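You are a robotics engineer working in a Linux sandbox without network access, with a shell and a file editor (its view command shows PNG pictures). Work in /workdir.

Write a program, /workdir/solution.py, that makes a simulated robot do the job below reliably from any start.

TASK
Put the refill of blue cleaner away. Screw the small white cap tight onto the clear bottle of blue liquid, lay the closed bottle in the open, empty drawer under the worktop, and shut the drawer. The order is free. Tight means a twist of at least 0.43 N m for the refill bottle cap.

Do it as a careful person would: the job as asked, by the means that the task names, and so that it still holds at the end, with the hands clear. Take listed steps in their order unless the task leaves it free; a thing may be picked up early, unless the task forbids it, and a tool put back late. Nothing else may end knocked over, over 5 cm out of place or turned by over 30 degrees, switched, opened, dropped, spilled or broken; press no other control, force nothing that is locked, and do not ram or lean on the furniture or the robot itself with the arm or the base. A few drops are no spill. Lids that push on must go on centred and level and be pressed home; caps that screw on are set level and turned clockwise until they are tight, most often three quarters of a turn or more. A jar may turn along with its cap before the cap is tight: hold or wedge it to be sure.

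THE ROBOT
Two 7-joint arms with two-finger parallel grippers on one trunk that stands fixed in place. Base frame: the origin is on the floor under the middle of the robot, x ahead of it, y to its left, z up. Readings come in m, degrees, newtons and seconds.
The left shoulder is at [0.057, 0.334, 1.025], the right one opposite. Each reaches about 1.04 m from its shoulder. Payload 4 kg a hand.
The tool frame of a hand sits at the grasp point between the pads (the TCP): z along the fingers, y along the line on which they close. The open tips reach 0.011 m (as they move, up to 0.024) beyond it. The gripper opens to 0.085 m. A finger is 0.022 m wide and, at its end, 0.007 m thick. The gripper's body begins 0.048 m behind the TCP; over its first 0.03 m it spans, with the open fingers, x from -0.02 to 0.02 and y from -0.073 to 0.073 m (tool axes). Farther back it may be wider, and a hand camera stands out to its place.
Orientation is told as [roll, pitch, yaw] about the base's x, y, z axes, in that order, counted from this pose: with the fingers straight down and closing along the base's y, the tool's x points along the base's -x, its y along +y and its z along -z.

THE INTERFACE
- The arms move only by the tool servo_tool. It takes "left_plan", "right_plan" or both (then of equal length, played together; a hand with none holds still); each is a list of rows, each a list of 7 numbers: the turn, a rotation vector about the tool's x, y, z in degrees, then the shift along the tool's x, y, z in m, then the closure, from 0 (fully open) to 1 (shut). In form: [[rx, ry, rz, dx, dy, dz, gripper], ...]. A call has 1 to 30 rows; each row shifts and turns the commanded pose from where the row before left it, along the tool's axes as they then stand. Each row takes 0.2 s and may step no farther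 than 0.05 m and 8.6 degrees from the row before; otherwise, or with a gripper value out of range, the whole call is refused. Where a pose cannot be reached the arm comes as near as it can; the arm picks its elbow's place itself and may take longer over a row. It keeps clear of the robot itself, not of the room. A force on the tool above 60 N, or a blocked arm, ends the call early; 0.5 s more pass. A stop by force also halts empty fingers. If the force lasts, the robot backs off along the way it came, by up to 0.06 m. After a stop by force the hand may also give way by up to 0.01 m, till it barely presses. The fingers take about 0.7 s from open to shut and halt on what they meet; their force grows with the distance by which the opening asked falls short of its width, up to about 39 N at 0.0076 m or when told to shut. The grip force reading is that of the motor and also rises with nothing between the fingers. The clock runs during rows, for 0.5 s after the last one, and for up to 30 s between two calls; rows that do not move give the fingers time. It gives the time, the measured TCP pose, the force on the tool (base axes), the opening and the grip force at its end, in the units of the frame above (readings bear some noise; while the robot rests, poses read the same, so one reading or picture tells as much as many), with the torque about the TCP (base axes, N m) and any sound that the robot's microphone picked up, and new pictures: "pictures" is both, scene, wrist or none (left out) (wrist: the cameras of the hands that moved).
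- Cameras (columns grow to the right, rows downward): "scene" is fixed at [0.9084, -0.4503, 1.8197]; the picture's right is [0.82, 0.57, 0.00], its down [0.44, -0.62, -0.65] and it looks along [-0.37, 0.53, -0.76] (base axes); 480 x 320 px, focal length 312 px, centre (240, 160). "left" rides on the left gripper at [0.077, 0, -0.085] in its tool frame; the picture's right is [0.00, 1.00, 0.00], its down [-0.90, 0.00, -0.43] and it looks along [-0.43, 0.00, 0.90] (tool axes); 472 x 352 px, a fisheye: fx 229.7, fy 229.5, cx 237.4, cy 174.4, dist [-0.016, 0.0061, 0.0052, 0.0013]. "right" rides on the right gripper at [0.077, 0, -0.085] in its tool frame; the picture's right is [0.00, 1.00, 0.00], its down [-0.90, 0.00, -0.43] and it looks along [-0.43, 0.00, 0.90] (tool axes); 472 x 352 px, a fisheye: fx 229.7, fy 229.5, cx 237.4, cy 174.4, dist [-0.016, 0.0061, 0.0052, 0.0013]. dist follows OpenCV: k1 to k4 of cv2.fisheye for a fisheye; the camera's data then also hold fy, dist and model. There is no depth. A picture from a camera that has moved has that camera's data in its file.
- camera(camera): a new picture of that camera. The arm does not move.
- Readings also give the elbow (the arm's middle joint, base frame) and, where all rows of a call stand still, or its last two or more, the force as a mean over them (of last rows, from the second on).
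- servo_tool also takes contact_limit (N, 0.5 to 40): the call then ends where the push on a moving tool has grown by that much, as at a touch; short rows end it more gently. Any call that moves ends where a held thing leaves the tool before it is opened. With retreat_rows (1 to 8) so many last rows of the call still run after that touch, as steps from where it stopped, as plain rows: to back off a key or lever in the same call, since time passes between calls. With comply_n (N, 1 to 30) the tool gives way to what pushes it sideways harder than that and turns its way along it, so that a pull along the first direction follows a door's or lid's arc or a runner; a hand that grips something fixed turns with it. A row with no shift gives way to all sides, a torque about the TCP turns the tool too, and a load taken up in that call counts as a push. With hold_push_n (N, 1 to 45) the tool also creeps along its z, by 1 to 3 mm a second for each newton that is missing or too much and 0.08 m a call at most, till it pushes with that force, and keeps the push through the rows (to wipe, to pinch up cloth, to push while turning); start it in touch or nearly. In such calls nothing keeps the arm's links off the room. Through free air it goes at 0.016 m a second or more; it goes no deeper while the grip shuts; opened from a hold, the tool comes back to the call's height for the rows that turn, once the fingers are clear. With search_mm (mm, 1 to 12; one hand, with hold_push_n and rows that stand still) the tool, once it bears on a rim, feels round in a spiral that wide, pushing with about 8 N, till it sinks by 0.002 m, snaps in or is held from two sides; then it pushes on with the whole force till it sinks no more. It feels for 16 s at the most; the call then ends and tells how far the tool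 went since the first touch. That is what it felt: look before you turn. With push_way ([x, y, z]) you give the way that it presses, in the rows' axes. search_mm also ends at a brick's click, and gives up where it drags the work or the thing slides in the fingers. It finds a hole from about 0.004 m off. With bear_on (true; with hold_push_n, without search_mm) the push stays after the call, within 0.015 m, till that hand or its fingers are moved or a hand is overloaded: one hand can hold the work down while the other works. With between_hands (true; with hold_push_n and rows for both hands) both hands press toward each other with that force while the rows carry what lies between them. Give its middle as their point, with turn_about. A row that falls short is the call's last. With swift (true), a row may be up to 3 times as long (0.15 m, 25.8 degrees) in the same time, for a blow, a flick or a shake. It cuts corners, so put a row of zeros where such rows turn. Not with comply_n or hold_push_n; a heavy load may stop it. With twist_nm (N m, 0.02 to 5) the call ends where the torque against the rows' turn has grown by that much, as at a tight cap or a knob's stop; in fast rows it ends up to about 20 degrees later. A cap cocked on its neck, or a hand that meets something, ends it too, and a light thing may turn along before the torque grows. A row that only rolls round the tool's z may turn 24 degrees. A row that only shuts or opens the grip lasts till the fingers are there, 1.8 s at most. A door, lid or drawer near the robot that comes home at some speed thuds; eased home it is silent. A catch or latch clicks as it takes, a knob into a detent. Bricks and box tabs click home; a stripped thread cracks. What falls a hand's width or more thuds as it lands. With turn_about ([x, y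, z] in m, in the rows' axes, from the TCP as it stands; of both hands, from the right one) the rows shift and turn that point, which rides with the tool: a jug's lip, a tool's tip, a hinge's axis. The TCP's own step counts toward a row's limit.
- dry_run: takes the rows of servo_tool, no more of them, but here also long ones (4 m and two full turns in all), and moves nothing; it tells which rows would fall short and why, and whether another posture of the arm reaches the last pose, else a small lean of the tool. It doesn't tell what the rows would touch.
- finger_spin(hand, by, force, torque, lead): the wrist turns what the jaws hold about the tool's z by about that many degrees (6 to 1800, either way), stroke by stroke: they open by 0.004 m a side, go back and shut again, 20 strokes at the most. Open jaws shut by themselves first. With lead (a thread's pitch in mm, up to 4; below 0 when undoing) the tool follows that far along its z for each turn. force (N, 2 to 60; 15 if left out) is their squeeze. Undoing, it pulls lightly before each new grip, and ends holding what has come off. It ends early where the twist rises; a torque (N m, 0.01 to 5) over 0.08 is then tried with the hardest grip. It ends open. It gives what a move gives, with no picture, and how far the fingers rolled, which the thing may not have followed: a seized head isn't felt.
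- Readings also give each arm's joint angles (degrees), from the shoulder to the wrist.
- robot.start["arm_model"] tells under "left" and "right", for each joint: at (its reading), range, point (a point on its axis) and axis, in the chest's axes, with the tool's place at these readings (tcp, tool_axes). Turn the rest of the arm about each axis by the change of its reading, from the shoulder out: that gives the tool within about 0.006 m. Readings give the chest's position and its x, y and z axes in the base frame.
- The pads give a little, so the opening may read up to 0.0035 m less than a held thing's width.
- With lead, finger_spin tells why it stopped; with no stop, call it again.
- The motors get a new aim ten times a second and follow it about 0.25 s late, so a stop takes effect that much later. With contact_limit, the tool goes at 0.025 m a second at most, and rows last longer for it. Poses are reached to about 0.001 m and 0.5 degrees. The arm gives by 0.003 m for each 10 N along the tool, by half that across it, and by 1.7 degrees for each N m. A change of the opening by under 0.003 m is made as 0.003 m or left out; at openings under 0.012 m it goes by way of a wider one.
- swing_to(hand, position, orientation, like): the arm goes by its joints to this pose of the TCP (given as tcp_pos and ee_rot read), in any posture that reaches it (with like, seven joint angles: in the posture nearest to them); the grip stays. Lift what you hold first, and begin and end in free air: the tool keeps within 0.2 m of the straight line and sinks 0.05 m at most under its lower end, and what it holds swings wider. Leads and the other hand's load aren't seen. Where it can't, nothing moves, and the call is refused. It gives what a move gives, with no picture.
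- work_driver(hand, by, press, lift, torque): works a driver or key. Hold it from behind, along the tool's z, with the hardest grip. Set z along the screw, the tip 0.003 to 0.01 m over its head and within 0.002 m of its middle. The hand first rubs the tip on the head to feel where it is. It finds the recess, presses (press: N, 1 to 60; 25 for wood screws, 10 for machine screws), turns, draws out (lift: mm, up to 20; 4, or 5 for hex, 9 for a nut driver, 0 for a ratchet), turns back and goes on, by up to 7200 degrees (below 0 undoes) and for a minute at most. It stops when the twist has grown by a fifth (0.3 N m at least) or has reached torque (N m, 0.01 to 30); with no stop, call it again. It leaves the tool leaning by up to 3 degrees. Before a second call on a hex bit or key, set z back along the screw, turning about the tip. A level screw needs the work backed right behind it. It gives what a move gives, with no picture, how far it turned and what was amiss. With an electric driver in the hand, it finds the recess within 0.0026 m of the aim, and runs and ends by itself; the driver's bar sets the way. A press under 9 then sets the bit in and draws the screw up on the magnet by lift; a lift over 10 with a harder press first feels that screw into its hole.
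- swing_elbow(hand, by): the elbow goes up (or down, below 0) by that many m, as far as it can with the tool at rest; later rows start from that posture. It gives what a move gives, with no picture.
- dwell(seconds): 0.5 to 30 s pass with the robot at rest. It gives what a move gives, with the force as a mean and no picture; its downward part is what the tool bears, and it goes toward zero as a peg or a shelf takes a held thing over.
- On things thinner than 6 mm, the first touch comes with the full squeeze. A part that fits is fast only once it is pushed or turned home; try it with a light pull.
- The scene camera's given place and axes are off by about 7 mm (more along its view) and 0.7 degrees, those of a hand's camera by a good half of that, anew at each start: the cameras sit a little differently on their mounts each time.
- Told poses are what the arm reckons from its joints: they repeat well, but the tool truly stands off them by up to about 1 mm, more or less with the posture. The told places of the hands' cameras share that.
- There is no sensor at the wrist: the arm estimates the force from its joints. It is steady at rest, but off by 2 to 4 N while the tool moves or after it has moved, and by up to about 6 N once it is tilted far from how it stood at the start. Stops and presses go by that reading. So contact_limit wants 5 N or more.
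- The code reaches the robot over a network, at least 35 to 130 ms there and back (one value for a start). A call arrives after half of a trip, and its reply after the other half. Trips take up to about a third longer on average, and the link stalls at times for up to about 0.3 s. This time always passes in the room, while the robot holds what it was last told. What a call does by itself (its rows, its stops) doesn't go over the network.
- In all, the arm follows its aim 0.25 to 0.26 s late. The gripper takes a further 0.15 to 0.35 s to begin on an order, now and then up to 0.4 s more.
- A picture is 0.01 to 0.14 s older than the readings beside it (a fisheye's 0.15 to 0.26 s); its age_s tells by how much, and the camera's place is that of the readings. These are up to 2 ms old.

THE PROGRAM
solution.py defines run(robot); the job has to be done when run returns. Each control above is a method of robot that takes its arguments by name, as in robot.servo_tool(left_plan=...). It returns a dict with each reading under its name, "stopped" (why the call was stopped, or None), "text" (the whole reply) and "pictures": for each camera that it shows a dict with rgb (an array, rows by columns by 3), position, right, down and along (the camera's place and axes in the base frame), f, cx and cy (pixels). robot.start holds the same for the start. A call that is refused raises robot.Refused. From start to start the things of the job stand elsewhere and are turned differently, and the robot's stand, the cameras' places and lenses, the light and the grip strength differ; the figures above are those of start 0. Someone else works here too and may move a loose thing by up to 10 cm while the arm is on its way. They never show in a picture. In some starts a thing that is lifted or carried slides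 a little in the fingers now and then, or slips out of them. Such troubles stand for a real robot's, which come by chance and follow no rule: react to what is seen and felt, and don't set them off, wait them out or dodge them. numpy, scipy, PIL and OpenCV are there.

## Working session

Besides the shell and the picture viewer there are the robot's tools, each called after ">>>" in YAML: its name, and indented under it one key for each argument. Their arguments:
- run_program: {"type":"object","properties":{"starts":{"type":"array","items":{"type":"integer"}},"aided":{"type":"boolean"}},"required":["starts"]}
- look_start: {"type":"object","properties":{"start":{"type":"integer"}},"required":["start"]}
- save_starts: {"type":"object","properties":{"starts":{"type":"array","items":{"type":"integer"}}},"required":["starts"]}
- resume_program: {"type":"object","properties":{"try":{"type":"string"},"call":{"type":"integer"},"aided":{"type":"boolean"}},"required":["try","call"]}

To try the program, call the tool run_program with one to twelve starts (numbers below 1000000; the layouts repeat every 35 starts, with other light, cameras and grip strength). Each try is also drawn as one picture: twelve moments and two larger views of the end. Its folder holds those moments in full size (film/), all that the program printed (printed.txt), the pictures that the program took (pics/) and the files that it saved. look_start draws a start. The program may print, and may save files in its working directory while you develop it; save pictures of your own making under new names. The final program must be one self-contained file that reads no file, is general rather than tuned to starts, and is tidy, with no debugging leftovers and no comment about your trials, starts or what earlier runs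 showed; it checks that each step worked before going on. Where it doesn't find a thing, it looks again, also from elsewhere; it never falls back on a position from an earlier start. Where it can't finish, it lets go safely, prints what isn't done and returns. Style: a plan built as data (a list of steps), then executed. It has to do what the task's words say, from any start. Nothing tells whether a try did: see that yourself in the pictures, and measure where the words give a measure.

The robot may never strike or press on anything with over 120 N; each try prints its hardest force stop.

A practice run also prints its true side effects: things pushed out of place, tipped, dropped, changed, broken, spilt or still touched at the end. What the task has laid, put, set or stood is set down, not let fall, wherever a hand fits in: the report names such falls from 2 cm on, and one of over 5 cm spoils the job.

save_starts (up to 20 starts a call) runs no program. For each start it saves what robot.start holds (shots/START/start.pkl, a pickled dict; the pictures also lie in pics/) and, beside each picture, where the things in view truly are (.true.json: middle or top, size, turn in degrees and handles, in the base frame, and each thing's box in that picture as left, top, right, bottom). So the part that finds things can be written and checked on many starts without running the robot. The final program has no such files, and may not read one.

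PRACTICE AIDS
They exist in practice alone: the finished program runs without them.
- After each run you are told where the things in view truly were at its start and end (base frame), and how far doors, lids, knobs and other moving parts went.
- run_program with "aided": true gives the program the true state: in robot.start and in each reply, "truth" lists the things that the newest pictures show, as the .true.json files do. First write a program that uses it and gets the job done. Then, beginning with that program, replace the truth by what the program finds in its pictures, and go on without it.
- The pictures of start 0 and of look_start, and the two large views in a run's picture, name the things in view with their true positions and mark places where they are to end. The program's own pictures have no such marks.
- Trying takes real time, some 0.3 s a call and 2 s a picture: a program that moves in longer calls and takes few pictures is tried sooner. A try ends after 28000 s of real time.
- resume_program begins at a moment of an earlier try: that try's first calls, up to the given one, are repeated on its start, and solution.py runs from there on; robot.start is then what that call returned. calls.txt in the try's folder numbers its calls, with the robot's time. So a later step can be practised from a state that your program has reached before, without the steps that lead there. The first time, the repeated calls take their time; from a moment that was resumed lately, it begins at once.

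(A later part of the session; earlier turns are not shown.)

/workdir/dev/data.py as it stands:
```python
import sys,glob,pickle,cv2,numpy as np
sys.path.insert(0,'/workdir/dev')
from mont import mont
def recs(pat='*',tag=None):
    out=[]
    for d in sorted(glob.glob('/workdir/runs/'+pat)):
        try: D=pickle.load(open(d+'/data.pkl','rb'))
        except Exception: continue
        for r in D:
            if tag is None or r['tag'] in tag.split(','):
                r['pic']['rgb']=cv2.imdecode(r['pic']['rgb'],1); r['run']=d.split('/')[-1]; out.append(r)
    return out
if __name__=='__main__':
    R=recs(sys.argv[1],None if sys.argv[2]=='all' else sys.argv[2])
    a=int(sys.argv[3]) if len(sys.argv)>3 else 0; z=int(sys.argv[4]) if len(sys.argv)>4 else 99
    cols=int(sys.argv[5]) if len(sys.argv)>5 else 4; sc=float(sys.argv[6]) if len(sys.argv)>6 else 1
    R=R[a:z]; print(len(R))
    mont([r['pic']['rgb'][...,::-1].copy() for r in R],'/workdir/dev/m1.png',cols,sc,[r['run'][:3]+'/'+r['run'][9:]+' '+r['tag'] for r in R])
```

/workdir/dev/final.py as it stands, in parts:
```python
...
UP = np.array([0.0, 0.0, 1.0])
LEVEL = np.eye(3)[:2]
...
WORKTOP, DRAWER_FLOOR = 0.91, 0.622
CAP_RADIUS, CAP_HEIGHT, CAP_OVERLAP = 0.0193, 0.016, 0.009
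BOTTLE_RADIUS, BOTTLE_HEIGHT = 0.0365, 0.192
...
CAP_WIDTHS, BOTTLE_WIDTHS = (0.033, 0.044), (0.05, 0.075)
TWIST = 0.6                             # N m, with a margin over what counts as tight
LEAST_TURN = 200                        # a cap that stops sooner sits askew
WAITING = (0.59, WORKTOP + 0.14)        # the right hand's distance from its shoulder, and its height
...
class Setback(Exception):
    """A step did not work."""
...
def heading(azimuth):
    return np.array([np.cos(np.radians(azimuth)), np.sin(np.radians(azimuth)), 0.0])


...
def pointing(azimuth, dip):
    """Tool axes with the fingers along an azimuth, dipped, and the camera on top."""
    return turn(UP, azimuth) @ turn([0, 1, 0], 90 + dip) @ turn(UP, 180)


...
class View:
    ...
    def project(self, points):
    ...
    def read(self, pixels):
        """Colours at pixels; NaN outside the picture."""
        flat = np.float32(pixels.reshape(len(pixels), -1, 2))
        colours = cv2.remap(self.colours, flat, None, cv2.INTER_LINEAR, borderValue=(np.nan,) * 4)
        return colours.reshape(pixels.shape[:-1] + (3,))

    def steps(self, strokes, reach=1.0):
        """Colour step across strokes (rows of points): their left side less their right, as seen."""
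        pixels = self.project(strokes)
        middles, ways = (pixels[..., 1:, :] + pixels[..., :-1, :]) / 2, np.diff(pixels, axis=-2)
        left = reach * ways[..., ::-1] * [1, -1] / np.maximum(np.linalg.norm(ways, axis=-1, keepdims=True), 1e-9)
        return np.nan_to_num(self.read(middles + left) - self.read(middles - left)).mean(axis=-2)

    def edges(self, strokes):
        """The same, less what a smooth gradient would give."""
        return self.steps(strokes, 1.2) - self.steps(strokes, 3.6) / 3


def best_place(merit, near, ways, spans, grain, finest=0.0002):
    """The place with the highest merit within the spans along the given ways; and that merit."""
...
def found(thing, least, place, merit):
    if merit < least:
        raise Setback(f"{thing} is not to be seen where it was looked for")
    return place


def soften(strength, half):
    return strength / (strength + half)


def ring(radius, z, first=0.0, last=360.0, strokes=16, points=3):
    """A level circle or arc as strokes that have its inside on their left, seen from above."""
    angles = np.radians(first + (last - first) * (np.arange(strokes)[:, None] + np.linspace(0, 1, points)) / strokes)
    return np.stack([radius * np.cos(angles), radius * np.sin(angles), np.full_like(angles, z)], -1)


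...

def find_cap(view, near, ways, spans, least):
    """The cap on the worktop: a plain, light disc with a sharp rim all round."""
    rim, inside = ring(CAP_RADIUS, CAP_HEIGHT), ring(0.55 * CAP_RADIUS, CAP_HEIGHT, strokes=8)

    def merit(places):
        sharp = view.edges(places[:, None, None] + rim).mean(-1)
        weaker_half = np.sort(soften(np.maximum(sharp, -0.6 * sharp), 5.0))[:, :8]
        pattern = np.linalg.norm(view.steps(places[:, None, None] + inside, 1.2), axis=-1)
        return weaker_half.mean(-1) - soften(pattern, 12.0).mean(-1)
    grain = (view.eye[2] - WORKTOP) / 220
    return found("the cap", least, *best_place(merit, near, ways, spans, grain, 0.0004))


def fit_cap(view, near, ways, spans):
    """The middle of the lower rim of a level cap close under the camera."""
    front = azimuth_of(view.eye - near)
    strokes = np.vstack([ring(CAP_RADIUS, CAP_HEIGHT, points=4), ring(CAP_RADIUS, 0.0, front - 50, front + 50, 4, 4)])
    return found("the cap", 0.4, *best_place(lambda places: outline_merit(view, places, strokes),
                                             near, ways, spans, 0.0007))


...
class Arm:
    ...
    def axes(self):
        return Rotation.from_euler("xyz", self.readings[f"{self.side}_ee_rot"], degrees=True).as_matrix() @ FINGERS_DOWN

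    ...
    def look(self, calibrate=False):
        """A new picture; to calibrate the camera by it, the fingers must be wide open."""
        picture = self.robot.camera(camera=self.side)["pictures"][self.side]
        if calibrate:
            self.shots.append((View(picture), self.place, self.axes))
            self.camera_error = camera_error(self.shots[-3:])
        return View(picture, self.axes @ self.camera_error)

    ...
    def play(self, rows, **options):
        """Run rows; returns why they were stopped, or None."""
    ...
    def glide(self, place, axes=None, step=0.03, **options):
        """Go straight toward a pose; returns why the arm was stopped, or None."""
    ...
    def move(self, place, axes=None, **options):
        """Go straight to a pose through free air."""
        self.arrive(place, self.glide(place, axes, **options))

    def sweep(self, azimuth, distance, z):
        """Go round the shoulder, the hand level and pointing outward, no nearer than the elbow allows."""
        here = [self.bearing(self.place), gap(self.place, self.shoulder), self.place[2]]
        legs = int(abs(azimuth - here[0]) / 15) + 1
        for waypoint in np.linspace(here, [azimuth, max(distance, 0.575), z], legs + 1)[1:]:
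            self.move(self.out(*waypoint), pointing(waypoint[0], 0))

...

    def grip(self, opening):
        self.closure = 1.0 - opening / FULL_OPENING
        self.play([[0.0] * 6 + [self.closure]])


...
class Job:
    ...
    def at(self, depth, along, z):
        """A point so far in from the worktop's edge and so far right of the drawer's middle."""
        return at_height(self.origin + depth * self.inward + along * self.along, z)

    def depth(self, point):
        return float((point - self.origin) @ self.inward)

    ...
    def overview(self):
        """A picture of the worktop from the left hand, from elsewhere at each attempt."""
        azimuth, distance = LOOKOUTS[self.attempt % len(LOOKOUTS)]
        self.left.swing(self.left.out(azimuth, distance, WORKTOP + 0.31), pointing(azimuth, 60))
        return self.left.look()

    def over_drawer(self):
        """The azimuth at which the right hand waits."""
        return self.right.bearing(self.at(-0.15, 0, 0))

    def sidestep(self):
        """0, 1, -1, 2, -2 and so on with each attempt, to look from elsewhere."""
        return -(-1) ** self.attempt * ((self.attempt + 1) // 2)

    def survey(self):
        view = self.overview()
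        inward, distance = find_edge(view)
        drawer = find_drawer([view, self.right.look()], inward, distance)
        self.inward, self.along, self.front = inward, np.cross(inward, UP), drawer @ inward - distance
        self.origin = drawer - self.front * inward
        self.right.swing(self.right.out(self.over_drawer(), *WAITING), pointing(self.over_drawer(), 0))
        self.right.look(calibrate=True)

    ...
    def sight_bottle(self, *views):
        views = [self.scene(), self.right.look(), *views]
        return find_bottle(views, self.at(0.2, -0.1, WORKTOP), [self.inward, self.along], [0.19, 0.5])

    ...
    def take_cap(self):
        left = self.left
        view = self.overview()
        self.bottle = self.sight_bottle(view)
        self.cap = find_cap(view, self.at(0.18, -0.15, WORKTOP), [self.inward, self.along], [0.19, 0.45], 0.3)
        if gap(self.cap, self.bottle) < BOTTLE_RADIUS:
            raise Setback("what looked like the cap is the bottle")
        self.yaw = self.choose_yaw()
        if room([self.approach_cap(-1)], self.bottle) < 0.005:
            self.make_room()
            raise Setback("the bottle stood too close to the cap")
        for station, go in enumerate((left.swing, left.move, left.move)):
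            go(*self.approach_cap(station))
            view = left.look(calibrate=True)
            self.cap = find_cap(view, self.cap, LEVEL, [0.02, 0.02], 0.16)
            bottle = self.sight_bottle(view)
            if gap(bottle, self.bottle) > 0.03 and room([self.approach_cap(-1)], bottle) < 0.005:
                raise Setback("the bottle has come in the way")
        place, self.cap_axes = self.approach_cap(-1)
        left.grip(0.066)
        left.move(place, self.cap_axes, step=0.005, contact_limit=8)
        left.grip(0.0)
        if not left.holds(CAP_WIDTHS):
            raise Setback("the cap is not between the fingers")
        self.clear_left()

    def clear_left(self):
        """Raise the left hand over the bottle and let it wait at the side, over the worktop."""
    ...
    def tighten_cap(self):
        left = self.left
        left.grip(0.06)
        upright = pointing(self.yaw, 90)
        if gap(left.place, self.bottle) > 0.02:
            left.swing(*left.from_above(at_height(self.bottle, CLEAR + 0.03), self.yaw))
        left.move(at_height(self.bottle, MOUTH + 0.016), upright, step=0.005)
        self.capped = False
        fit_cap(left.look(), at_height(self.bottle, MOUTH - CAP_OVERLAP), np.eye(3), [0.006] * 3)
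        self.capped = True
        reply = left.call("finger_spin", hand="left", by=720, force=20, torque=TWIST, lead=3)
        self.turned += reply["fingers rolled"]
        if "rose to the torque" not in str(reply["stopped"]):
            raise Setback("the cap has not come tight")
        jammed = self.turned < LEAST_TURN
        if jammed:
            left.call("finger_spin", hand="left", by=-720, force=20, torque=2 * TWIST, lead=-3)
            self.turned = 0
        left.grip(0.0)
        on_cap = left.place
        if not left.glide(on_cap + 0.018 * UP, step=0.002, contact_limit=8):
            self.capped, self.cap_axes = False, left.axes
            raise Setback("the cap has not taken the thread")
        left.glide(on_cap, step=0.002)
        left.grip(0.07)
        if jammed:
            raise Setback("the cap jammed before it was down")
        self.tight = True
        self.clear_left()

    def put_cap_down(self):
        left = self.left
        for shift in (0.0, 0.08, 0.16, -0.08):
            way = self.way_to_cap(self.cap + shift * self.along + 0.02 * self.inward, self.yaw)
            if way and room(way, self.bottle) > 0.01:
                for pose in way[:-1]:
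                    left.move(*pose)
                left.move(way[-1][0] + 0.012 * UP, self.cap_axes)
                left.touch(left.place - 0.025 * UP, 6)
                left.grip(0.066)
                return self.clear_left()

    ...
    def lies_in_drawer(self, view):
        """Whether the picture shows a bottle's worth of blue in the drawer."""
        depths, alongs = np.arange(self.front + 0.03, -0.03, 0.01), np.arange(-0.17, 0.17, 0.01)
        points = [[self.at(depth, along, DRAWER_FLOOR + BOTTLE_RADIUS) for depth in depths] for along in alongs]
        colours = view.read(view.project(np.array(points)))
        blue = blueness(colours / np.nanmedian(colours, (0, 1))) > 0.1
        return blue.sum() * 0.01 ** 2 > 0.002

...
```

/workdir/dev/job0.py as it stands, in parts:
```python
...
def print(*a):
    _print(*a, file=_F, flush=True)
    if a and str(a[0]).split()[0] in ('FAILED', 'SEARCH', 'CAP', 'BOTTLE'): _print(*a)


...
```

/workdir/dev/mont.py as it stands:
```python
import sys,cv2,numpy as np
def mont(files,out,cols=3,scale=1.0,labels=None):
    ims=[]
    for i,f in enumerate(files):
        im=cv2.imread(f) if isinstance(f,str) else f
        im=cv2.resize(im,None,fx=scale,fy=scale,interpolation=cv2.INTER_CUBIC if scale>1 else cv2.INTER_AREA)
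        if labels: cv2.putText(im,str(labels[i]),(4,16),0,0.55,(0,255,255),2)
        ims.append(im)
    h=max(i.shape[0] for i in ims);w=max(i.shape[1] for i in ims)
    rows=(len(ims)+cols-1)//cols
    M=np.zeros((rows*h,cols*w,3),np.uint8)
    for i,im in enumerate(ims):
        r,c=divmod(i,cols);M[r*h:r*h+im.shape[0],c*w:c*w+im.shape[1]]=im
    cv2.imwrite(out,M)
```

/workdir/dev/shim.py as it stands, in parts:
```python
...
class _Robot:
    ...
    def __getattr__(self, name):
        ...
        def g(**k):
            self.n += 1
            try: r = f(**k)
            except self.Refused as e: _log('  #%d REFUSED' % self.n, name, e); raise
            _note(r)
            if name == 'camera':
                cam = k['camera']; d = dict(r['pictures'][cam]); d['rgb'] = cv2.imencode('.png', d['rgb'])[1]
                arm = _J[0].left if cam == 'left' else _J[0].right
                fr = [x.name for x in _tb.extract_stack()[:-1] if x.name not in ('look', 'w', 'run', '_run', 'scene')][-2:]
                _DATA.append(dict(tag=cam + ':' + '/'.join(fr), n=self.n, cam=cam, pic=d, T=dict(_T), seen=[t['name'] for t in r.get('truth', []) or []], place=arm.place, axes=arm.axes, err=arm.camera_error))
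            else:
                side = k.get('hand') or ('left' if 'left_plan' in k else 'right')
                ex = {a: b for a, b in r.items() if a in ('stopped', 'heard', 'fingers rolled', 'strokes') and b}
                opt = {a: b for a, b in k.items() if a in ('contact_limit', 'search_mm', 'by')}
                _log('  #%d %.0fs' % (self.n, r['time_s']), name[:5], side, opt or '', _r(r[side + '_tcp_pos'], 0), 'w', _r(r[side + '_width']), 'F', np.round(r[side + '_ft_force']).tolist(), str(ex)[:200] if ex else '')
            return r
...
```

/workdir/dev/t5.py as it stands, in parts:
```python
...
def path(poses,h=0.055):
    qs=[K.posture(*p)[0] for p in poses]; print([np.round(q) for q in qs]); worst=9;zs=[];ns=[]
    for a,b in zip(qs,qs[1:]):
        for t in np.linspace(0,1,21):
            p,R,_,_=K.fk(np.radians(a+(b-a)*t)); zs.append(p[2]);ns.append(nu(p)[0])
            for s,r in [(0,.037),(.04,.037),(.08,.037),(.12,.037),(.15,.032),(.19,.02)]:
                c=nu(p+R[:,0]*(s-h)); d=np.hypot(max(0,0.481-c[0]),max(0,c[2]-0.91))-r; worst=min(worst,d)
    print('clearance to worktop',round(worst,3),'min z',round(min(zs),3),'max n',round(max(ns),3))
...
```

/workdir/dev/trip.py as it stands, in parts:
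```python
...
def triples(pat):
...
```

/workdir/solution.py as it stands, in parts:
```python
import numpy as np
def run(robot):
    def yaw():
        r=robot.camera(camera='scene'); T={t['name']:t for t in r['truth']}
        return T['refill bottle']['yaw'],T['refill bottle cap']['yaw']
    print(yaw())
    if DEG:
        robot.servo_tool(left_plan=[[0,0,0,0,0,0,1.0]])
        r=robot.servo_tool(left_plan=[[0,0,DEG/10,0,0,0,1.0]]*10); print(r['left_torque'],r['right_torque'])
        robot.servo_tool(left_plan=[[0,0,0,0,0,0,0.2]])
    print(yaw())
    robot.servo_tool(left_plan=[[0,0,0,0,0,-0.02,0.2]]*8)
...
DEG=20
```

```bash
cd /workdir; rm /tmp/feat.pkl; cp dev/final.py dev/final_v1.py; python - <<'E'
import re
s=open('dev/final.py').read()
old=s[s.index('def find_cap('):s.index('def fit_cap(')]
new='''def disc_merit(view, places):
    """How much the picture shows the cap's top at each place: plain and light, with a sharp rim all round."""
    rim, inside = ring(CAP_RADIUS, CAP_HEIGHT), ring(0.55 * CAP_RADIUS, CAP_HEIGHT, strokes=8)
    sharp = view.edges(places[:, None, None] + rim).mean(-1)
    weaker_half = np.sort(soften(np.maximum(sharp, -0.6 * sharp), 5.0))[:, :8]
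    pattern = np.linalg.norm(view.steps(places[:, None, None] + inside, 1.2), axis=-1)
    return weaker_half.mean(-1) - soften(pattern, 12.0).mean(-1)


def wall_merit(view, places):
    """The same for its wall, seen from the side: darker than the plain top and the plain worktop round it."""
    toward = (view.eye - places) * [1, 1, 0]
    toward /= np.linalg.norm(toward, axis=-1, keepdims=True)
    frames = np.stack([toward, np.cross(UP, toward), np.broadcast_to(UP, toward.shape)], 1)
    parts = [ring(CAP_RADIUS, CAP_HEIGHT / 2, -50, 75, 5, 1), ring(0.45 * CAP_RADIUS, CAP_HEIGHT, strokes=6, points=1),
             np.vstack([ring(0.031, 0.0, -90, 120, 7, 1), ring(0.031, CAP_HEIGHT, 120, 270, 5, 1)])]
    wall, top, around = (view.read(view.project(places[:, None] + part[:, 0] @ frames)) for part in parts)
    shade = np.maximum(np.minimum(top.mean((1, 2)), around.mean((1, 2))) - wall.mean((1, 2)), 0)
    pattern = np.sqrt((wall.var(1) / 2 + top.var(1) + around.var(1)).mean(-1))
    return np.nan_to_num(soften(shade, pattern + 6) ** 3)


def spot_cap(above, aside, grid):
    """The cap's rough place on a grid over the worktop, by two cameras that need not quite agree."""
    total = 0.0
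    for merit, view in ((disc_merit, above), (wall_merit, aside)):
        merits = np.maximum([merit(view, row) for row in grid], 0)
        total += cv2.dilate(merits, cv2.getStructuringElement(cv2.MORPH_ELLIPSE, (11, 11)))
    total = cv2.GaussianBlur(total, (0, 0), 2)
    return found("the cap", 0.3, grid.reshape(-1, 3)[total.argmax()], total.max())


def find_cap(view, near):
    """The cap on the worktop under the hand."""
    return found("the cap", 0.16, *best_place(lambda places: disc_merit(view, places), near, LEVEL, [0.02, 0.02],
                                              (view.eye[2] - WORKTOP) / 220, 0.0004))


'''
s=s.replace(old,new)
s=s.replace('''        self.cap = find_cap(view, self.at(0.18, -0.15, WORKTOP), [self.inward, self.along], [0.19, 0.45], 0.3)
''','''        self.cap = spot_cap(view, self.right.look(), self.grid(-0.01, 0.37, -0.6, 0.3, WORKTOP, 0.002))
''')
s=s.replace("find_cap(view, self.cap, LEVEL, [0.02, 0.02], 0.16)","find_cap(view, self.cap)")
s=s.replace('''    def depth(self, point):
''','''    def grid(self, near, far, left, right, z, grain):
        """Rows of points over a level patch, its bounds counted in the same way."""
        depths, alongs = np.meshgrid(np.arange(near, far, grain), np.arange(left, right, grain))
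        return self.at(0, 0, z) + depths[..., None] * self.inward + alongs[..., None] * self.along

    def depth(self, point):
''')
s=s.replace('''        depths, alongs = np.arange(self.front + 0.03, -0.03, 0.01), np.arange(-0.17, 0.17, 0.01)
        points = [[self.at(depth, along, DRAWER_FLOOR + BOTTLE_RADIUS) for depth in depths] for along in alongs]
        colours = view.read(view.project(np.array(points)))
''','''        points = self.grid(self.front + 0.03, -0.03, -0.17, 0.17, DRAWER_FLOOR + BOTTLE_RADIUS, 0.01)
        colours = view.read(view.project(points))
''')
s=s.replace('''        view = self.overview()
        self.bottle = self.sight_bottle(view)
''','''        view = self.overview()
        self.right.sweep(self.over_drawer() + 8 * self.sidestep(), *WAITING)
        self.bottle = self.sight_bottle(view)
''')
# tightening
s=s.replace('''TWIST = 0.6                             # N m, with a margin over what counts as tight
''','''SNUG, ENOUGH, AMPLE = 0.5, 0.6, 0.85    # twists as the arm reads them, in N m; it may read 0.15 too much
''')
s=s.replace("force=20, torque=TWIST, lead=3","force=20, torque=SNUG, lead=3").replace("torque=2 * TWIST, lead=-3","torque=2 * AMPLE, lead=-3")
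old=s[s.index("        left.grip(0.0)\n        on_cap = left.place"):s.index("    def put_cap_down")]
new='''        left.move(left.place, pointing(self.yaw + 45, 90))
        left.grip(0.0)
        on_cap = left.place
        if not left.glide(on_cap + 0.018 * UP, step=0.002, contact_limit=8):
            self.capped = False
            self.cap_axes = upright
            raise Setback("the cap has not taken the thread")
        left.glide(on_cap, step=0.002)
        if jammed:
            raise Setback("the cap jammed before it was down")
        if left.wring(AMPLE) < ENOUGH:
            raise Setback("a grip slips before the cap is tight")
        left.grip(0.07)
        self.tight = True
        self.clear_left()

'''
s=s.replace(old,new)
s=s.replace('''    def grip(self, opening):
''','''    def wring(self, twist):
        """Turn clockwise in small steps, until this twist is felt or for 45 degrees; returns the most felt."""
        most = 0.0
        for _ in range(15):
            self.play([[0.0, 0.0, 3.0, 0.0, 0.0, 0.0, self.closure]])
            most = max(most, -self.axes[:, 2] @ self.readings[f"{self.side}_torque"])
            if most >= twist:
                break
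        return most

    def grip(self, opening):
''')
open('dev/final.py','w').write(s)
s=open('dev/shim.py').read()
s=s.replace("'F', np.round(r[side + '_ft_force']).tolist(),","'F', np.round(r[side + '_ft_force']).tolist(), 'Tz', r[side + '_torque'][2], 'g', r[side + '_finger_force'], 'j7', r[side + '_joint angles'][6],")
open('dev/shim.py','w').write(s)
E
cat > dev/t24.py <<'E'
import sys;sys.path.insert(0,'/workdir/dev')
from trip import *
import final as F,time
from multiprocessing import Pool
N,U=heading(45),heading(-45)
def one(d):
    n,u=np.meshgrid(np.arange(-.01,.37,.002),np.arange(-.6,.3,.002));P=d['o']+n[...,None]*N+u[...,None]*U
    dist=np.linalg.norm(P-d['c'],axis=-1); t=time.process_time()
    a=np.maximum([disc_merit(d['V'][0],r) for r in P],0); b=np.maximum([wall_merit(d['V'][2],r) for r in P],0)
    k=cv2.getStructuringElement(cv2.MORPH_ELLIPSE,(11,11)); m=cv2.GaussianBlur(cv2.dilate(a,k)+cv2.dilate(b,k),(0,0),2)
    fa=np.where(dist>.05,m,0); j=fa.argmax()
    return '%s disc %.2f/%.2f wall %.2f/%.2f sum %.2f/%.2f at (%.2f %.2f) err %.0f cpu %.1f'%(d['run'],a[dist<.02].max(),a[dist>.05].max(),b[dist<.02].max(),b[dist>.05].max(),m[dist<.025].max(),fa.max(),n.flat[j],u.flat[j],1000*dist.flat[m.argmax()],time.process_time()-t)
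if __name__=='__main__':
    cv2.setNumThreads(1)
    with Pool(2) as p: print('\n'.join(p.map(one,triples(sys.argv[1]))))
E
OMP_NUM_THREADS=1 python dev/t24.py '01[678]*'; cat dev/final.py dev/shim.py > solution.py
```

```text
018_start42 layout None hover [0.641, 0.168]
018_start52 layout None hover [0.728, 0.205]
018_start77 layout None hover [0.639, 0.166]
018_start77 layout None hover [0.639, 0.166]
018_start77 layout None hover [0.639, 0.166]
016_start11 disc 0.15/0.15 wall 0.37/0.12 sum 0.52/0.21 at (0.28 -0.28) err 6 cpu 1.6
016_start11 disc 0.55/0.20 wall 0.66/0.13 sum 1.19/0.20 at (0.23 -0.29) err 6 cpu 1.6
016_start13 disc 0.49/0.17 wall 0.39/0.16 sum 0.87/0.24 at (0.20 -0.29) err 4 cpu 1.6
016_start17 disc 0.56/0.12 wall 0.63/0.19 sum 1.18/0.19 at (0.32 -0.29) err 4 cpu 1.7
017_start35 disc 0.55/0.15 wall 0.65/0.16 sum 1.16/0.20 at (0.27 -0.35) err 4 cpu 1.6
017_start36 disc 0.56/0.24 wall 0.68/0.13 sum 1.20/0.26 at (0.24 -0.29) err 5 cpu 1.6
017_start37 disc 0.65/0.40 wall 0.65/0.15 sum 1.29/0.40 at (0.11 0.17) err 6 cpu 1.6
017_start38 disc 0.57/0.21 wall 0.62/0.17 sum 1.18/0.21 at (0.02 -0.52) err 2 cpu 1.6
017_start39 disc 0.62/0.15 wall 0.63/0.13 sum 1.23/0.17 at (0.33 -0.20) err 5 cpu 1.6
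017_start40 disc 0.65/0.24 wall 0.68/0.14 sum 1.31/0.24 at (0.17 0.10) err 5 cpu 1.6
017_start40 disc 0.63/0.14 wall 0.68/0.15 sum 1.30/0.18 at (0.03 -0.18) err 3 cpu 1.6
017_start41 disc 0.67/0.13 wall 0.68/0.12 sum 1.34/0.20 at (0.27 -0.34) err 5 cpu 1.7
017_start42 disc 0.63/0.13 wall 0.46/0.12 sum 1.08/0.13 at (0.16 -0.40) err 4 cpu 1.6
017_start43 disc 0.53/0.12 wall 0.55/0.14 sum 1.07/0.16 at (0.01 -0.18) err 2 cpu 1.6
017_start44 disc 0.45/0.12 wall 0.64/0.19 sum 1.06/0.19 at (-0.01 -0.13) err 2 cpu 1.6
017_start45 disc 0.53/0.12 wall 0.26/0.16 sum 0.78/0.16 at (0.29 -0.30) err 5 cpu 1.7
017_start53 disc 0.63/0.19 wall 0.69/0.15 sum 1.30/0.21 at (0.02 -0.17) err 4 cpu 1.7
018_start42 disc 0.61/0.11 wall 0.45/0.12 sum 1.06/0.13 at (0.32 -0.21) err 4 cpu 1.6
018_start46 disc 0.25/0.22 wall 0.31/0.12 sum 0.55/0.22 at (0.28 -0.28) err 4 cpu 1.6
018_start46 disc 0.57/0.23 wall 0.65/0.13 sum 1.20/0.23 at (-0.01 -0.29) err 7 cpu 1.6
018_start47 disc 0.37/0.15 wall 0.07/0.14 sum 0.43/0.27 at (0.25 -0.28) err 10 cpu 1.6
018_start48 disc 0.60/0.30 wall 0.36/0.16 sum 0.95/0.30 at (0.31 -0.58) err 4 cpu 1.6
018_start49 disc 0.00/0.12 wall 0.67/0.17 sum 0.67/0.17 at (0.03 -0.18) err 8 cpu 1.7
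018_start49 disc 0.05/0.17 wall 0.67/0.17 sum 0.71/0.17 at (0.08 0.19) err 3 cpu 1.7
018_start49 disc 0.02/0.43 wall 0.72/0.17 sum 0.73/0.43 at (0.11 -0.56) err 3 cpu 1.7
018_start49 disc 0.21/0.28 wall 0.63/0.17 sum 0.83/0.28 at (0.11 -0.55) err 2 cpu 1.6
018_start49 disc 0.00/0.19 wall 0.66/0.17 sum 0.66/0.19 at (0.21 -0.51) err 8 cpu 1.7
018_start50 disc 0.60/0.29 wall 0.71/0.17 sum 1.28/0.29 at (0.11 -0.57) err 3 cpu 1.7
018_start51 disc 0.55/0.14 wall 0.70/0.14 sum 1.24/0.20 at (0.27 -0.33) err 6 cpu 1.8
018_start52 disc 0.65/0.27 wall 0.62/0.16 sum 1.25/0.27 at (0.15 -0.51) err 3 cpu 1.8
018_start54 disc 0.62/0.29 wall 0.52/0.22 sum 1.10/0.28 at (0.11 -0.57) err 3 cpu 1.7
018_start77 disc 0.57/0.12 wall 0.65/0.15 sum 1.20/0.15 at (0.03 -0.18) err 4 cpu 1.6
018_start77 disc 0.51/0.16 wall 0.65/0.15 sum 1.13/0.19 at (0.31 -0.21) err 5 cpu 1.6
018_start77 disc 0.50/0.24 wall 0.72/0.14 sum 1.21/0.24 at (0.01 -0.43) err 5 cpu 1.6
```

>>> run_program:
  starts: [49,50,81,82,84,70,75,87]

```text
start 49: the program ran to its end; ended at 141 s after 81 calls; force stops 0; side effects: none; picture: runs/032_start49/film.png
truly, at the start (base frame, m): refill bottle middle [0.738, 0.032, 1.006], turned -130.0 degrees; second sink unit drawer inside top [0.669, -0.116, 0.622], turned -45.0 degrees; second sink unit drawer middle [0.623, -0.162, 0.643], slid to 0.4 (shut 0.0, open 0.475); tea mug middle [0.501, 0.387, 0.957], turned -125.0 degrees; refill bottle cap middle [0.653, 0.201, 0.918], turned 45.0 degrees
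truly, at the end (base frame, m): refill bottle middle [0.738, 0.032, 1.006], turned -130.0 degrees; second sink unit drawer inside top [0.669, -0.116, 0.622], turned -45.0 degrees; second sink unit drawer middle [0.623, -0.162, 0.643], slid to 0.4 (shut 0.0, open 0.475); tea mug middle [0.501, 0.387, 0.957], turned -125.0 degrees; soap pump middle [0.578, 0.551, 1.045], slid to -0.0 (shut 0.0, open 0.013); refill bottle cap middle [0.653, 0.201, 0.918], turned 45.0 degrees; nail brush middle [0.758, 0.376, 0.927], turned 25.0 degrees
truly, parts that move: second sink unit drawer slides from 0 (shut) to 475 (open) mm: 400 at the start, 400 to 400 on the way, 400 at the end; soap pump slides from 0 (shut) to 13 (open) mm: -0 at the start, -0 to -0 on the way, -0 at the end; top sink unit drawer slides from 0 (shut) to 475 (open) mm: 0 at the start, 0 to 0 on the way, 0 at the end; tap spout turns from 0 (shut) to 60 (open) degrees: 0 at the start, 0 to 0 on the way, 0 at the end; tap lever turns from 0 (shut) to 40 (open) degrees: 0 at the start, 0 to 0 on the way, 0 at the end
Could not pick up the cap: the cap is not to be seen where it was looked for.
Could not pick up the cap: the cap is not to be seen where it was looked for.
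Could not pick up the cap: the cap is not to be seen where it was looked for.
Could not pick up the cap: the cap is not to be seen where it was looked for.
Could not pick up the cap: the cap is not to be seen where it was looked for.
Not done: pick up the cap; stand the bottle where both hands reach; hold the bottle; set the cap on the neck; screw the cap tight; lay the bottle in the drawer; shut the drawer.

start 50: the program ran to its end; ended at 227 s after 110 calls; force stops 0; side effects: none; picture: runs/032_start50/film.png
truly, at the start (base frame, m): refill bottle middle [0.863, -0.132, 1.006], turned -14.0 degrees; second sink unit drawer inside top [0.669, -0.116, 0.622], turned -45.0 degrees; second sink unit drawer middle [0.623, -0.162, 0.643], slid to 0.4 (shut 0.0, open 0.475)
truly, at the end (base frame, m): refill bottle middle [0.875, 0.106, 0.658], turned -45.0 degrees; second sink unit drawer middle [0.906, 0.121, 0.643], slid to -0.0 (shut 0.0, open 0.475); tea mug middle [0.501, 0.387, 0.957], turned -125.0 degrees; soap pump middle [0.578, 0.551, 1.045], slid to -0.0 (shut 0.0, open 0.013); nail brush middle [0.798, 0.288, 0.927], turned 25.0 degrees
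truly, parts that move: second sink unit drawer slides from 0 (shut) to 475 (open) mm: 400 at the start, -0 to 400 on the way, -0 at the end; soap pump slides from 0 (shut) to 13 (open) mm: -0 at the start, -0 to -0 on the way, -0 at the end; top sink unit drawer slides from 0 (shut) to 475 (open) mm: 0 at the start, 0 to 0 on the way, 0 at the end; third sink unit drawer slides from 0 (shut) to 475 (open) mm: 0 at the start, 0 to 0 on the way, 0 at the end
The bottle is capped and lies in the shut drawer.

start 81: the program ran to its end; ended at 220 s after 105 calls; force stops 0; side effects: none; picture: runs/032_start81/film.png
truly, at the start (base frame, m): refill bottle middle [0.713, 0.02, 1.006], turned 31.0 degrees; second sink unit drawer inside top [0.634, -0.081, 0.622], turned -45.0 degrees; second sink unit drawer middle [0.588, -0.127, 0.643], slid to 0.4 (shut 0.0, open 0.475); refill bottle cap middle [0.564, 0.182, 0.918], turned 45.0 degrees
truly, at the end (base frame, m): refill bottle middle [0.844, 0.154, 0.658], turned -44.0 degrees; second sink unit drawer middle [0.87, 0.156, 0.643], slid to -0.0 (shut 0.0, open 0.475); tea mug middle [0.465, 0.423, 0.957], turned -125.0 degrees; soap pump middle [0.543, 0.586, 1.045], slid to -0.0 (shut 0.0, open 0.013); nail brush middle [0.668, 0.357, 0.927], turned 25.0 degrees
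truly, parts that move: second sink unit drawer slides from 0 (shut) to 475 (open) mm: 400 at the start, -0 to 400 on the way, -0 at the end; soap pump slides from 0 (shut) to 13 (open) mm: -0 at the start, -0 to -0 on the way, -0 at the end; top sink unit drawer slides from 0 (shut) to 475 (open) mm: 0 at the start, 0 to 0 on the way, 0 at the end
The bottle is capped and lies in the shut drawer.

start 82: the program ran to its end; ended at 212 s after 104 calls; force stops 0; side effects: none; picture: runs/032_start82/film.png
truly, at the start (base frame, m): refill bottle middle [0.684, 0.083, 1.006], turned -147.0 degrees; second sink unit drawer inside top [0.634, -0.081, 0.622], turned -45.0 degrees; second sink unit drawer middle [0.588, -0.127, 0.643], slid to 0.4 (shut 0.0, open 0.475); refill bottle cap middle [0.539, 0.157, 0.918], turned 45.0 degrees; tea mug middle [0.465, 0.423, 0.957], turned -125.0 degrees
truly, at the end (base frame, m): refill bottle middle [0.849, 0.143, 0.658], turned 136.0 degrees; second sink unit drawer middle [0.87, 0.156, 0.643], slid to -0.0 (shut 0.0, open 0.475); tea mug middle [0.465, 0.423, 0.957], turned -125.0 degrees; soap pump middle [0.543, 0.586, 1.045], slid to -0.0 (shut 0.0, open 0.013); nail brush middle [0.644, 0.332, 0.927], turned 25.0 degrees
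truly, parts that move: second sink unit drawer slides from 0 (shut) to 475 (open) mm: 400 at the start, -0 to 400 on the way, -0 at the end; top sink unit drawer slides from 0 (shut) to 475 (open) mm: 0 at the start, 0 to 0 on the way, 0 at the end; soap pump slides from 0 (shut) to 13 (open) mm: -0 at the start, -0 to -0 on the way, -0 at the end; third sink unit drawer slides from 0 (shut) to 475 (open) mm: 0 at the start, 0 to 0 on the way, 0 at the end
The bottle is capped and lies in the shut drawer.

start 84: the program ran to its end; ended at 223 s after 104 calls; force stops 0; side effects: none; picture: runs/032_start84/film.png
truly, at the start (base frame, m): refill bottle middle [0.738, 0.032, 1.006], turned -130.0 degrees; second sink unit drawer inside top [0.669, -0.116, 0.622], turned -45.0 degrees; second sink unit drawer middle [0.623, -0.162, 0.643], slid to 0.4 (shut 0.0, open 0.475); tea mug middle [0.501, 0.387, 0.957], turned -125.0 degrees; refill bottle cap middle [0.653, 0.201, 0.918], turned 45.0 degrees
truly, at the end (base frame, m): refill bottle middle [0.873, 0.109, 0.658], turned -45.0 degrees; second sink unit drawer middle [0.906, 0.121, 0.643], slid to -0.0 (shut 0.0, open 0.475); tea mug middle [0.501, 0.387, 0.957], turned -125.0 degrees; soap pump middle [0.578, 0.551, 1.045], slid to -0.0 (shut 0.0, open 0.013); nail brush middle [0.758, 0.376, 0.927], turned 25.0 degrees
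truly, parts that move: second sink unit drawer slides from 0 (shut) to 475 (open) mm: 400 at the start, -0 to 400 on the way, -0 at the end; soap pump slides from 0 (shut) to 13 (open) mm: -0 at the start, -0 to -0 on the way, -0 at the end; top sink unit drawer slides from 0 (shut) to 475 (open) mm: 0 at the start, 0 to 0 on the way, 0 at the end; third sink unit drawer slides from 0 (shut) to 475 (open) mm: 0 at the start, 0 to 0 on the way, 0 at the end
The bottle is capped and lies in the shut drawer.

start 70: the program ran to its end; ended at 67 s after 53 calls; force stops 0; side effects: refill bottle/cap is still touched; picture: runs/032_start70/film.png
truly, at the start (base frame, m): refill bottle middle [0.766, 0.187, 1.006], turned -148.0 degrees; second sink unit drawer inside top [0.669, -0.116, 0.622], turned -45.0 degrees; second sink unit drawer middle [0.623, -0.162, 0.643], slid to 0.4 (shut 0.0, open 0.475); soap pump middle [0.578, 0.551, 1.045], slid to -0.0 (shut 0.0, open 0.013); tap spout middle [0.495, 0.848, 1.182], turned to 0.0 degrees (shut 0.0, open 60.0); tea mug middle [0.501, 0.387, 0.957], turned -125.0 degrees
truly, at the end (base frame, m): refill bottle middle [0.766, 0.187, 1.006], turned -148.0 degrees; second sink unit drawer inside top [0.669, -0.116, 0.622], turned -45.0 degrees; second sink unit drawer middle [0.623, -0.162, 0.643], slid to 0.4 (shut 0.0, open 0.475); refill bottle cap middle [0.48, 0.307, 1.162], turned 45.0 degrees; tea mug middle [0.501, 0.387, 0.957], turned -125.0 degrees; soap pump middle [0.578, 0.551, 1.045], slid to -0.0 (shut 0.0, open 0.013); nail brush middle [0.7, 0.386, 0.927], turned 25.0 degrees; top sink unit drawer middle [0.906, 0.121, 0.788], slid to 0.0 (shut 0.0, open 0.475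); washing up bowl middle [1.011, 0.259, 0.985], turned -45.0 degrees
truly, parts that move: second sink unit drawer slides from 0 (shut) to 475 (open) mm: 400 at the start, 400 to 400 on the way, 400 at the end; soap pump slides from 0 (shut) to 13 (open) mm: -0 at the start, -0 to -0 on the way, -0 at the end; tap spout turns from 0 (shut) to 60 (open) degrees: 0 at the start, 0 to 0 on the way, 0 at the end; top sink unit drawer slides from 0 (shut) to 475 (open) mm: 0 at the start, 0 to 0 on the way, 0 at the end
Could not find the worktop and the drawer: it found no way there; nothing moved.
Could not stand the bottle where both hands reach: the right hand did not get there (out of reach).
Could not stand the bottle where both hands reach: the right hand did not get there (out of reach).
Could not stand the bottle where both hands reach: the right hand did not get there (out of reach).
Could not stand the bottle where both hands reach: the right hand did not get there (out of reach).
Could not stand the bottle where both hands reach: the right hand did not get there (out of reach).
Could not withdraw the hands: the right hand did not get there (out of reach).
Not done: stand the bottle where both hands reach; hold the bottle; set the cap on the neck; screw the cap tight; lay the bottle in the drawer; shut the drawer.

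start 75: the program ran to its end; ended at 236 s after 117 calls; force stops 0; side effects: none; picture: runs/032_start75/film.png
truly, at the start (base frame, m): refill bottle middle [0.757, 0.068, 1.006], turned -1.0 degrees; second sink unit drawer inside top [0.669, -0.116, 0.622], turned -45.0 degrees; second sink unit drawer middle [0.623, -0.162, 0.643], slid to 0.4 (shut 0.0, open 0.475); soap pump middle [0.578, 0.551, 1.045], slid to -0.0 (shut 0.0, open 0.013); tap spout middle [0.495, 0.848, 1.182], turned to 0.0 degrees (shut 0.0, open 60.0); tea mug middle [0.501, 0.387, 0.957], turned -125.0 degrees
truly, at the end (base frame, m): refill bottle middle [0.879, 0.109, 0.658], turned -45.0 degrees; second sink unit drawer middle [0.906, 0.121, 0.643], slid to -0.0 (shut 0.0, open 0.475); tea mug middle [0.501, 0.387, 0.957], turned -125.0 degrees; soap pump middle [0.578, 0.551, 1.045], slid to -0.0 (shut 0.0, open 0.013); nail brush middle [0.776, 0.31, 0.927], turned 25.0 degrees
truly, parts that move: second sink unit drawer slides from 0 (shut) to 475 (open) mm: 400 at the start, -0 to 400 on the way, -0 at the end; soap pump slides from 0 (shut) to 13 (open) mm: -0 at the start, -0 to -0 on the way, -0 at the end; tap spout turns from 0 (shut) to 60 (open) degrees: 0 at the start, 0 to 0 on the way, 0 at the end; top sink unit drawer slides from 0 (shut) to 475 (open) mm: 0 at the start, 0 to 0 on the way, 0 at the end; third sink unit drawer slides from 0 (shut) to 475 (open) mm: 0 at the start, 0 to 0 on the way, 0 at the end
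The bottle is capped and lies in the shut drawer.

start 87: the program ran to its end; ended at 225 s after 107 calls; force stops 0; side effects: none; picture: runs/032_start87/film.png
truly, at the start (base frame, m): refill bottle middle [0.992, 0.053, 1.006], turned -154.0 degrees; second sink unit drawer inside top [0.74, -0.116, 0.622], turned -45.0 degrees; second sink unit drawer middle [0.694, -0.162, 0.643], slid to 0.4 (shut 0.0, open 0.475); tea mug middle [0.571, 0.387, 0.957], turned -125.0 degrees
truly, at the end (base frame, m): refill bottle middle [0.972, 0.108, 0.658], turned -46.0 degrees; second sink unit drawer middle [0.976, 0.121, 0.643], slid to -0.0 (shut 0.0, open 0.475); tea mug middle [0.571, 0.387, 0.957], turned -125.0 degrees; soap pump middle [0.649, 0.551, 1.045], slid to -0.0 (shut 0.0, open 0.013)
truly, parts that move: second sink unit drawer slides from 0 (shut) to 475 (open) mm: 400 at the start, -0 to 400 on the way, -0 at the end; soap pump slides from 0 (shut) to 13 (open) mm: -0 at the start, -0 to -0 on the way, -0 at the end; top sink unit drawer slides from 0 (shut) to 475 (open) mm: 0 at the start, 0 to 0 on the way, 0 at the end; third sink unit drawer slides from 0 (shut) to 475 (open) mm: 0 at the start, 0 to 0 on the way, 0 at the end
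The bottle is capped and lies in the shut drawer.
```

```bash
cd /workdir; cut -c1-220 runs/032_start70/details.txt; echo; grep -E "FOUND.*cap|MISSED" runs/032_start49/details.txt; for s in 50 81 82 84 75 87; do echo $s; grep -A22 "finge left" runs/032_start$s/details.txt | grep -v right | awk '/swing/{exit}1' | sed -E 's/.*Tz (\S+) g (\S+) j7 (\S+).*/\1(\2,\3)/' | tr '\n' ' '; echo; done; python dev/data.py '032_start49' 'left:<module>/take_cap' 0 16 3 0.9
```

```text
== survey attempt 0
  #1 7s swing left  [530.0, 159.0, 1220.0] w 85.1 F [0.0, -1.0, 0.0] Tz 0.35 g 0.1 j7 0.0 
FOUND survey/find_edge merit 0.45 [392.0, 482.0] 
FOUND survey/find_drawer merit 0.83 [460.0, -299.0, 0.0] 
  #4 REFUSED swing_to it found no way there; nothing moved
SETBACK survey Refused('it found no way there; nothing moved')
== regroup attempt 0
  #5 10s servo left  [530.0, 159.0, 1220.0] w 85.1 F [0.0, -1.0, 0.0] Tz 0.32 g 0.1 j7 0.0 
  #6 12s swing left  [480.0, 330.0, 1220.0] w 85.1 F [1.0, -1.0, 0.0] Tz 0.18 g 0.0 j7 1.0 
  #7 13s servo right  [354.0, -128.0, 1213.0] w 85.1 F [1.0, 0.0, 0.0] Tz 0.21 g 0.0 j7 145.7 
  #8 20s servo right  [492.0, -32.0, 1062.0] w 85.1 F [3.0, 1.0, -2.0] Tz 0.44 g 0.0 j7 174.9 
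  #9 22s servo right  [530.0, -6.0, 1020.0] w 85.1 F [2.0, -1.0, -2.0] Tz 0.51 g 0.0 j7 161.6 
  #10 25s servo right  [579.0, -72.0, 1036.0] w 85.1 F [2.0, -0.0, -1.0] Tz 0.34 g 0.1 j7 85.9 
  #11 26s servo right  [620.0, -144.0, 1050.0] w 85.1 F [2.0, 0.0, -1.0] Tz 0.13 g 0.1 j7 86.4 
== take_cap attempt 0
  #12 28s swing left  [530.0, 159.0, 1220.0] w 85.1 F [-0.0, -0.0, 1.0] Tz 0.23 g 0.1 j7 -0.3 
  #14 29s servo right  [620.0, -144.0, 1050.0] w 85.1 F [2.0, -0.0, -0.0] Tz 0.34 g 0.0 j7 86.4 
FOUND sight_bottle/find_bottle merit 2.18 [778.0, 191.0, 910.0] 
FOUND take_cap/spot_cap merit 1.15 [597.0, 213.0, 910.0] 
  #18 38s swing left  [598.0, 213.0, 1179.0] w 85.1 F [0.0, -1.0, 2.0] Tz 0.16 g 0.0 j7 126.8 
FOUND take_cap/find_cap merit 0.58 [596.0, 211.0, 910.0] 
FOUND sight_bottle/find_bottle merit 2.11 [777.0, 189.0, 910.0] 
  #22 40s servo left  [596.0, 210.0, 1021.0] w 85.1 F [1.0, -1.0, 0.0] Tz 0.06 g 0.0 j7 126.6 
FOUND take_cap/find_cap merit 0.56 [595.0, 212.0, 910.0] 
FOUND sight_bottle/find_bottle merit 1.58 [778.0, 199.0, 910.0] 
  #26 42s servo left  [595.0, 211.0, 970.0] w 85.1 F [0.0, 0.0, 1.0] Tz 0.07 g 0.1 j7 126.2 
FOUND take_cap/find_cap merit 0.57 [596.0, 211.0, 910.0] 
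FOUND sight_bottle/find_bottle merit 1.59 [777.0, 182.0, 910.0] 
  #30 44s servo left  [596.0, 212.0, 970.0] w 66.4 F [-0.0, -0.0, 1.0] Tz 0.01 g 0.1 j7 126.4 
  #31 46s servo left {'contact_limit': 8} [596.0, 211.0, 935.0] w 66.4 F [0.0, -0.0, 0.0] Tz 0.19 g 0.1 j7 125.8 
  #32 47s servo left  [596.0, 211.0, 935.0] w 38.4 F [0.0, -1.0, 0.0] Tz 0.18 g 39.3 j7 125.8 
  #33 49s servo left  [596.0, 212.0, 1149.0] w 38.4 F [0.0, -1.0, 0.0] Tz 0.14 g 39.9 j7 127.0 
  #34 51s servo left  [479.0, 307.0, 1179.0] w 38.4 F [2.0, -1.0, 1.0] Tz 0.07 g 39.8 j7 135.8 
== bring_bottle attempt 0
FOUND sight_bottle/find_bottle merit 1.58 [775.0, 184.0, 910.0] 
  #37 54s servo right  [653.0, -27.0, 1033.0] w 85.1 F [2.0, -1.0, -1.0] Tz 0.52 g 0.1 j7 31.6 
  #38 55s servo right  [658.0, 86.0, 1021.0] w 85.1 F [2.0, -0.0, -2.0] Tz 0.21 g 0.0 j7 29.6 
SETBACK bring_bottle Setback('the right hand did not get there (out of reach)')
== regroup attempt 0
  #39 56s servo left  [480.0, 307.0, 1180.0] w 38.4 F [0.0, -2.0, 1.0] Tz 0.01 g 40.1 j7 136.4 
  #40 57s servo right  [658.0, 86.0, 1021.0] w 85.1 F [2.0, 0.0, -2.0] Tz 0.2 g 0.1 j7 29.7 
  #41 58s servo right  [625.0, 64.0, 1020.0] w 85.1 F [3.0, -1.0, -2.0] Tz 0.36 g 0.1 j7 32.7 
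SETBACK regroup Setback('the right hand did not get there (out of reach)')
== regroup attempt 0
  #42 59s servo left  [480.0, 308.0, 1180.0] w 38.4 F [1.0, -2.0, 1.0] Tz -0.04 g 39.5 j7 136.3 
  #43 60s servo right  [625.0, 64.0, 1020.0] w 85.1 F [3.0, -1.0, -2.0] Tz 0.38 g 0.0 j7 32.7 
  #44 60s servo right  [625.0, 64.0, 1020.0] w 85.1 F [3.0, -1.0, -2.0] Tz 0.37 g 0.1 j7 32.7 
SETBACK regroup Setback('the right hand did not get there (out of reach)')
== regroup attempt 0
  #45 61s servo left  [479.0, 307.0, 1181.0] w 38.4 F [1.0, -2.0, 0.0] Tz 0.01 g 39.5 j7 136.4 
  #46 62s servo right  [625.0, 64.0, 1020.0] w 85.1 F [3.0, -1.0, -2.0] Tz 0.38 g 0.0 j7 32.7 
  #47 63s servo right  [625.0, 64.0, 1020.0] w 85.1 F [2.0, -1.0, -2.0] Tz 0.37 g 0.2 j7 32.7 
SETBACK regroup Setback('the right hand did not get there (out of reach)')
== regroup attempt 0
  #48 64s servo left  [479.0, 307.0, 1180.0] w 38.4 F [1.0, -2.0, 2.0] Tz -0.01 g 39.9 j7 135.6 
  #49 64s servo right  [625.0, 64.0, 1020.0] w 85.1 F [3.0, -1.0, -2.0] Tz 0.38 g 0.0 j7 32.7 
  #50 65s servo right  [625.0, 64.0, 1020.0] w 85.1 F [3.0, -1.0, -2.0] Tz 0.36 g 0.0 j7 32.7 
SETBACK regroup Setback('the right hand did not get there (out of reach)')
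== give_up attempt 0
== regroup attempt 0
  #51 66s servo left  [480.0, 308.0, 1180.0] w 38.4 F [1.0, -2.0, 1.0] Tz 0.04 g 39.8 j7 136.3 
  #52 67s servo right  [625.0, 64.0, 1020.0] w 85.1 F [3.0, -1.0, -2.0] Tz 0.37 g 0.0 j7 32.7 
  #53 67s servo right  [625.0, 64.0, 1020.0] w 85.1 F [3.0, -1.0, -2.0] Tz 0.38 g 0.1 j7 32.7 
SETBACK regroup Setback('the right hand did not get there (out of reach)')
SETBACK give_up Setback('the right hand did not get there (out of reach)')
END yaw 220 cam [-0.3, 2.5, -1.3] [0.0, 0.0, 0.0] cpu 5

FOUND take_cap/spot_cap merit 0.64 [650.0, 195.0, 910.0] 
MISSED take_cap/find_cap merit 0.01 [652.0, 200.0, 910.0] 
FOUND take_cap/spot_cap merit 0.64 [650.0, 195.0, 910.0] 
FOUND take_cap/find_cap merit 0.39 [653.0, 200.0, 910.0] 
FOUND take_cap/find_cap merit 0.52 [653.0, 201.0, 910.0] 
MISSED take_cap/find_cap merit 0.09 [654.0, 201.0, 910.0] 
FOUND take_cap/spot_cap merit 0.42 [412.0, 426.0, 910.0] 
MISSED take_cap/find_cap merit 0.09 [412.0, 432.0, 910.0] 
FOUND take_cap/spot_cap merit 0.59 [587.0, 511.0, 910.0] 
MISSED take_cap/find_cap merit 0.10 [592.0, 531.0, 910.0] 
MISSED take_cap/spot_cap merit 0.17 [521.0, 396.0, 910.0] 
50
-0.03(0.1,76.0) -0.18(0.1,97.0) -0.1(29.3,97.0) -0.03(29.4,97.0) -0.12(29.8,96.9) 0.58(29.7,98.7) 0.6(30.2,101.3) 0.73(29.7,104.5) 0.78(29.1,107.0) 0.72(29.1,109.9) 0.57(28.8,112.8) 0.66(28.3,115.4) 0.87(28.6,118.1) -0.08(0.1,119.5) -0.01(0.1,140.5) 
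81
0.08(0.1,58.2) -0.01(0.0,78.9) -0.03(43.3,78.9) -0.02(42.6,78.9) -0.03(42.5,78.8) 0.65(43.2,80.5) 0.79(42.6,83.0) 1.07(43.3,85.8) 0.0(0.0,87.4) 0.05(0.0,121.8) 
82
0.19(0.0,60.4) 0.14(0.0,80.5) 0.13(25.9,80.5) 0.21(25.3,80.5) 0.3(25.3,80.4) 0.82(25.7,82.2) 0.93(25.3,84.8) 0.28(0.0,86.0) 0.22(0.1,123.4) 
84
0.14(0.0,67.1) 0.01(0.2,87.8) 0.03(35.9,87.7) 0.0(36.5,87.8) -0.04(36.4,87.7) 0.7(35.7,89.4) 0.91(35.5,92.2) 0.0(0.1,93.5) 0.16(0.1,130.7) 
75
-0.01(0.1,94.3) -0.07(0.1,116.8) -0.05(30.8,116.7) -0.13(30.6,116.8) -0.08(30.4,116.6) 0.67(30.4,118.2) 0.64(30.1,121.0) 0.8(30.7,123.7) 0.5(31.1,126.6) 0.54(30.4,129.7) 0.64(30.4,132.5) 0.43(29.8,135.6) 0.6(29.4,138.2) 0.65(29.5,140.5) 0.78(29.6,143.2) 0.69(30.8,146.5) 0.69(30.9,149.2) 0.81(30.5,152.4) 0.62(30.5,155.0) 0.61(29.9,157.9) -0.08(0.1,158.9) -0.18(0.0,159.8) 
87
-0.02(0.1,92.9) 0.0(0.0,113.3) -0.03(32.6,113.3) -0.12(33.0,113.3) -0.12(32.7,113.3) 0.47(32.2,114.9) 0.59(32.4,117.5) 0.72(33.0,120.4) 0.76(33.0,123.2) 0.85(33.0,126.0) -0.03(0.0,127.3) -0.1(0.1,156.4) 
6
```

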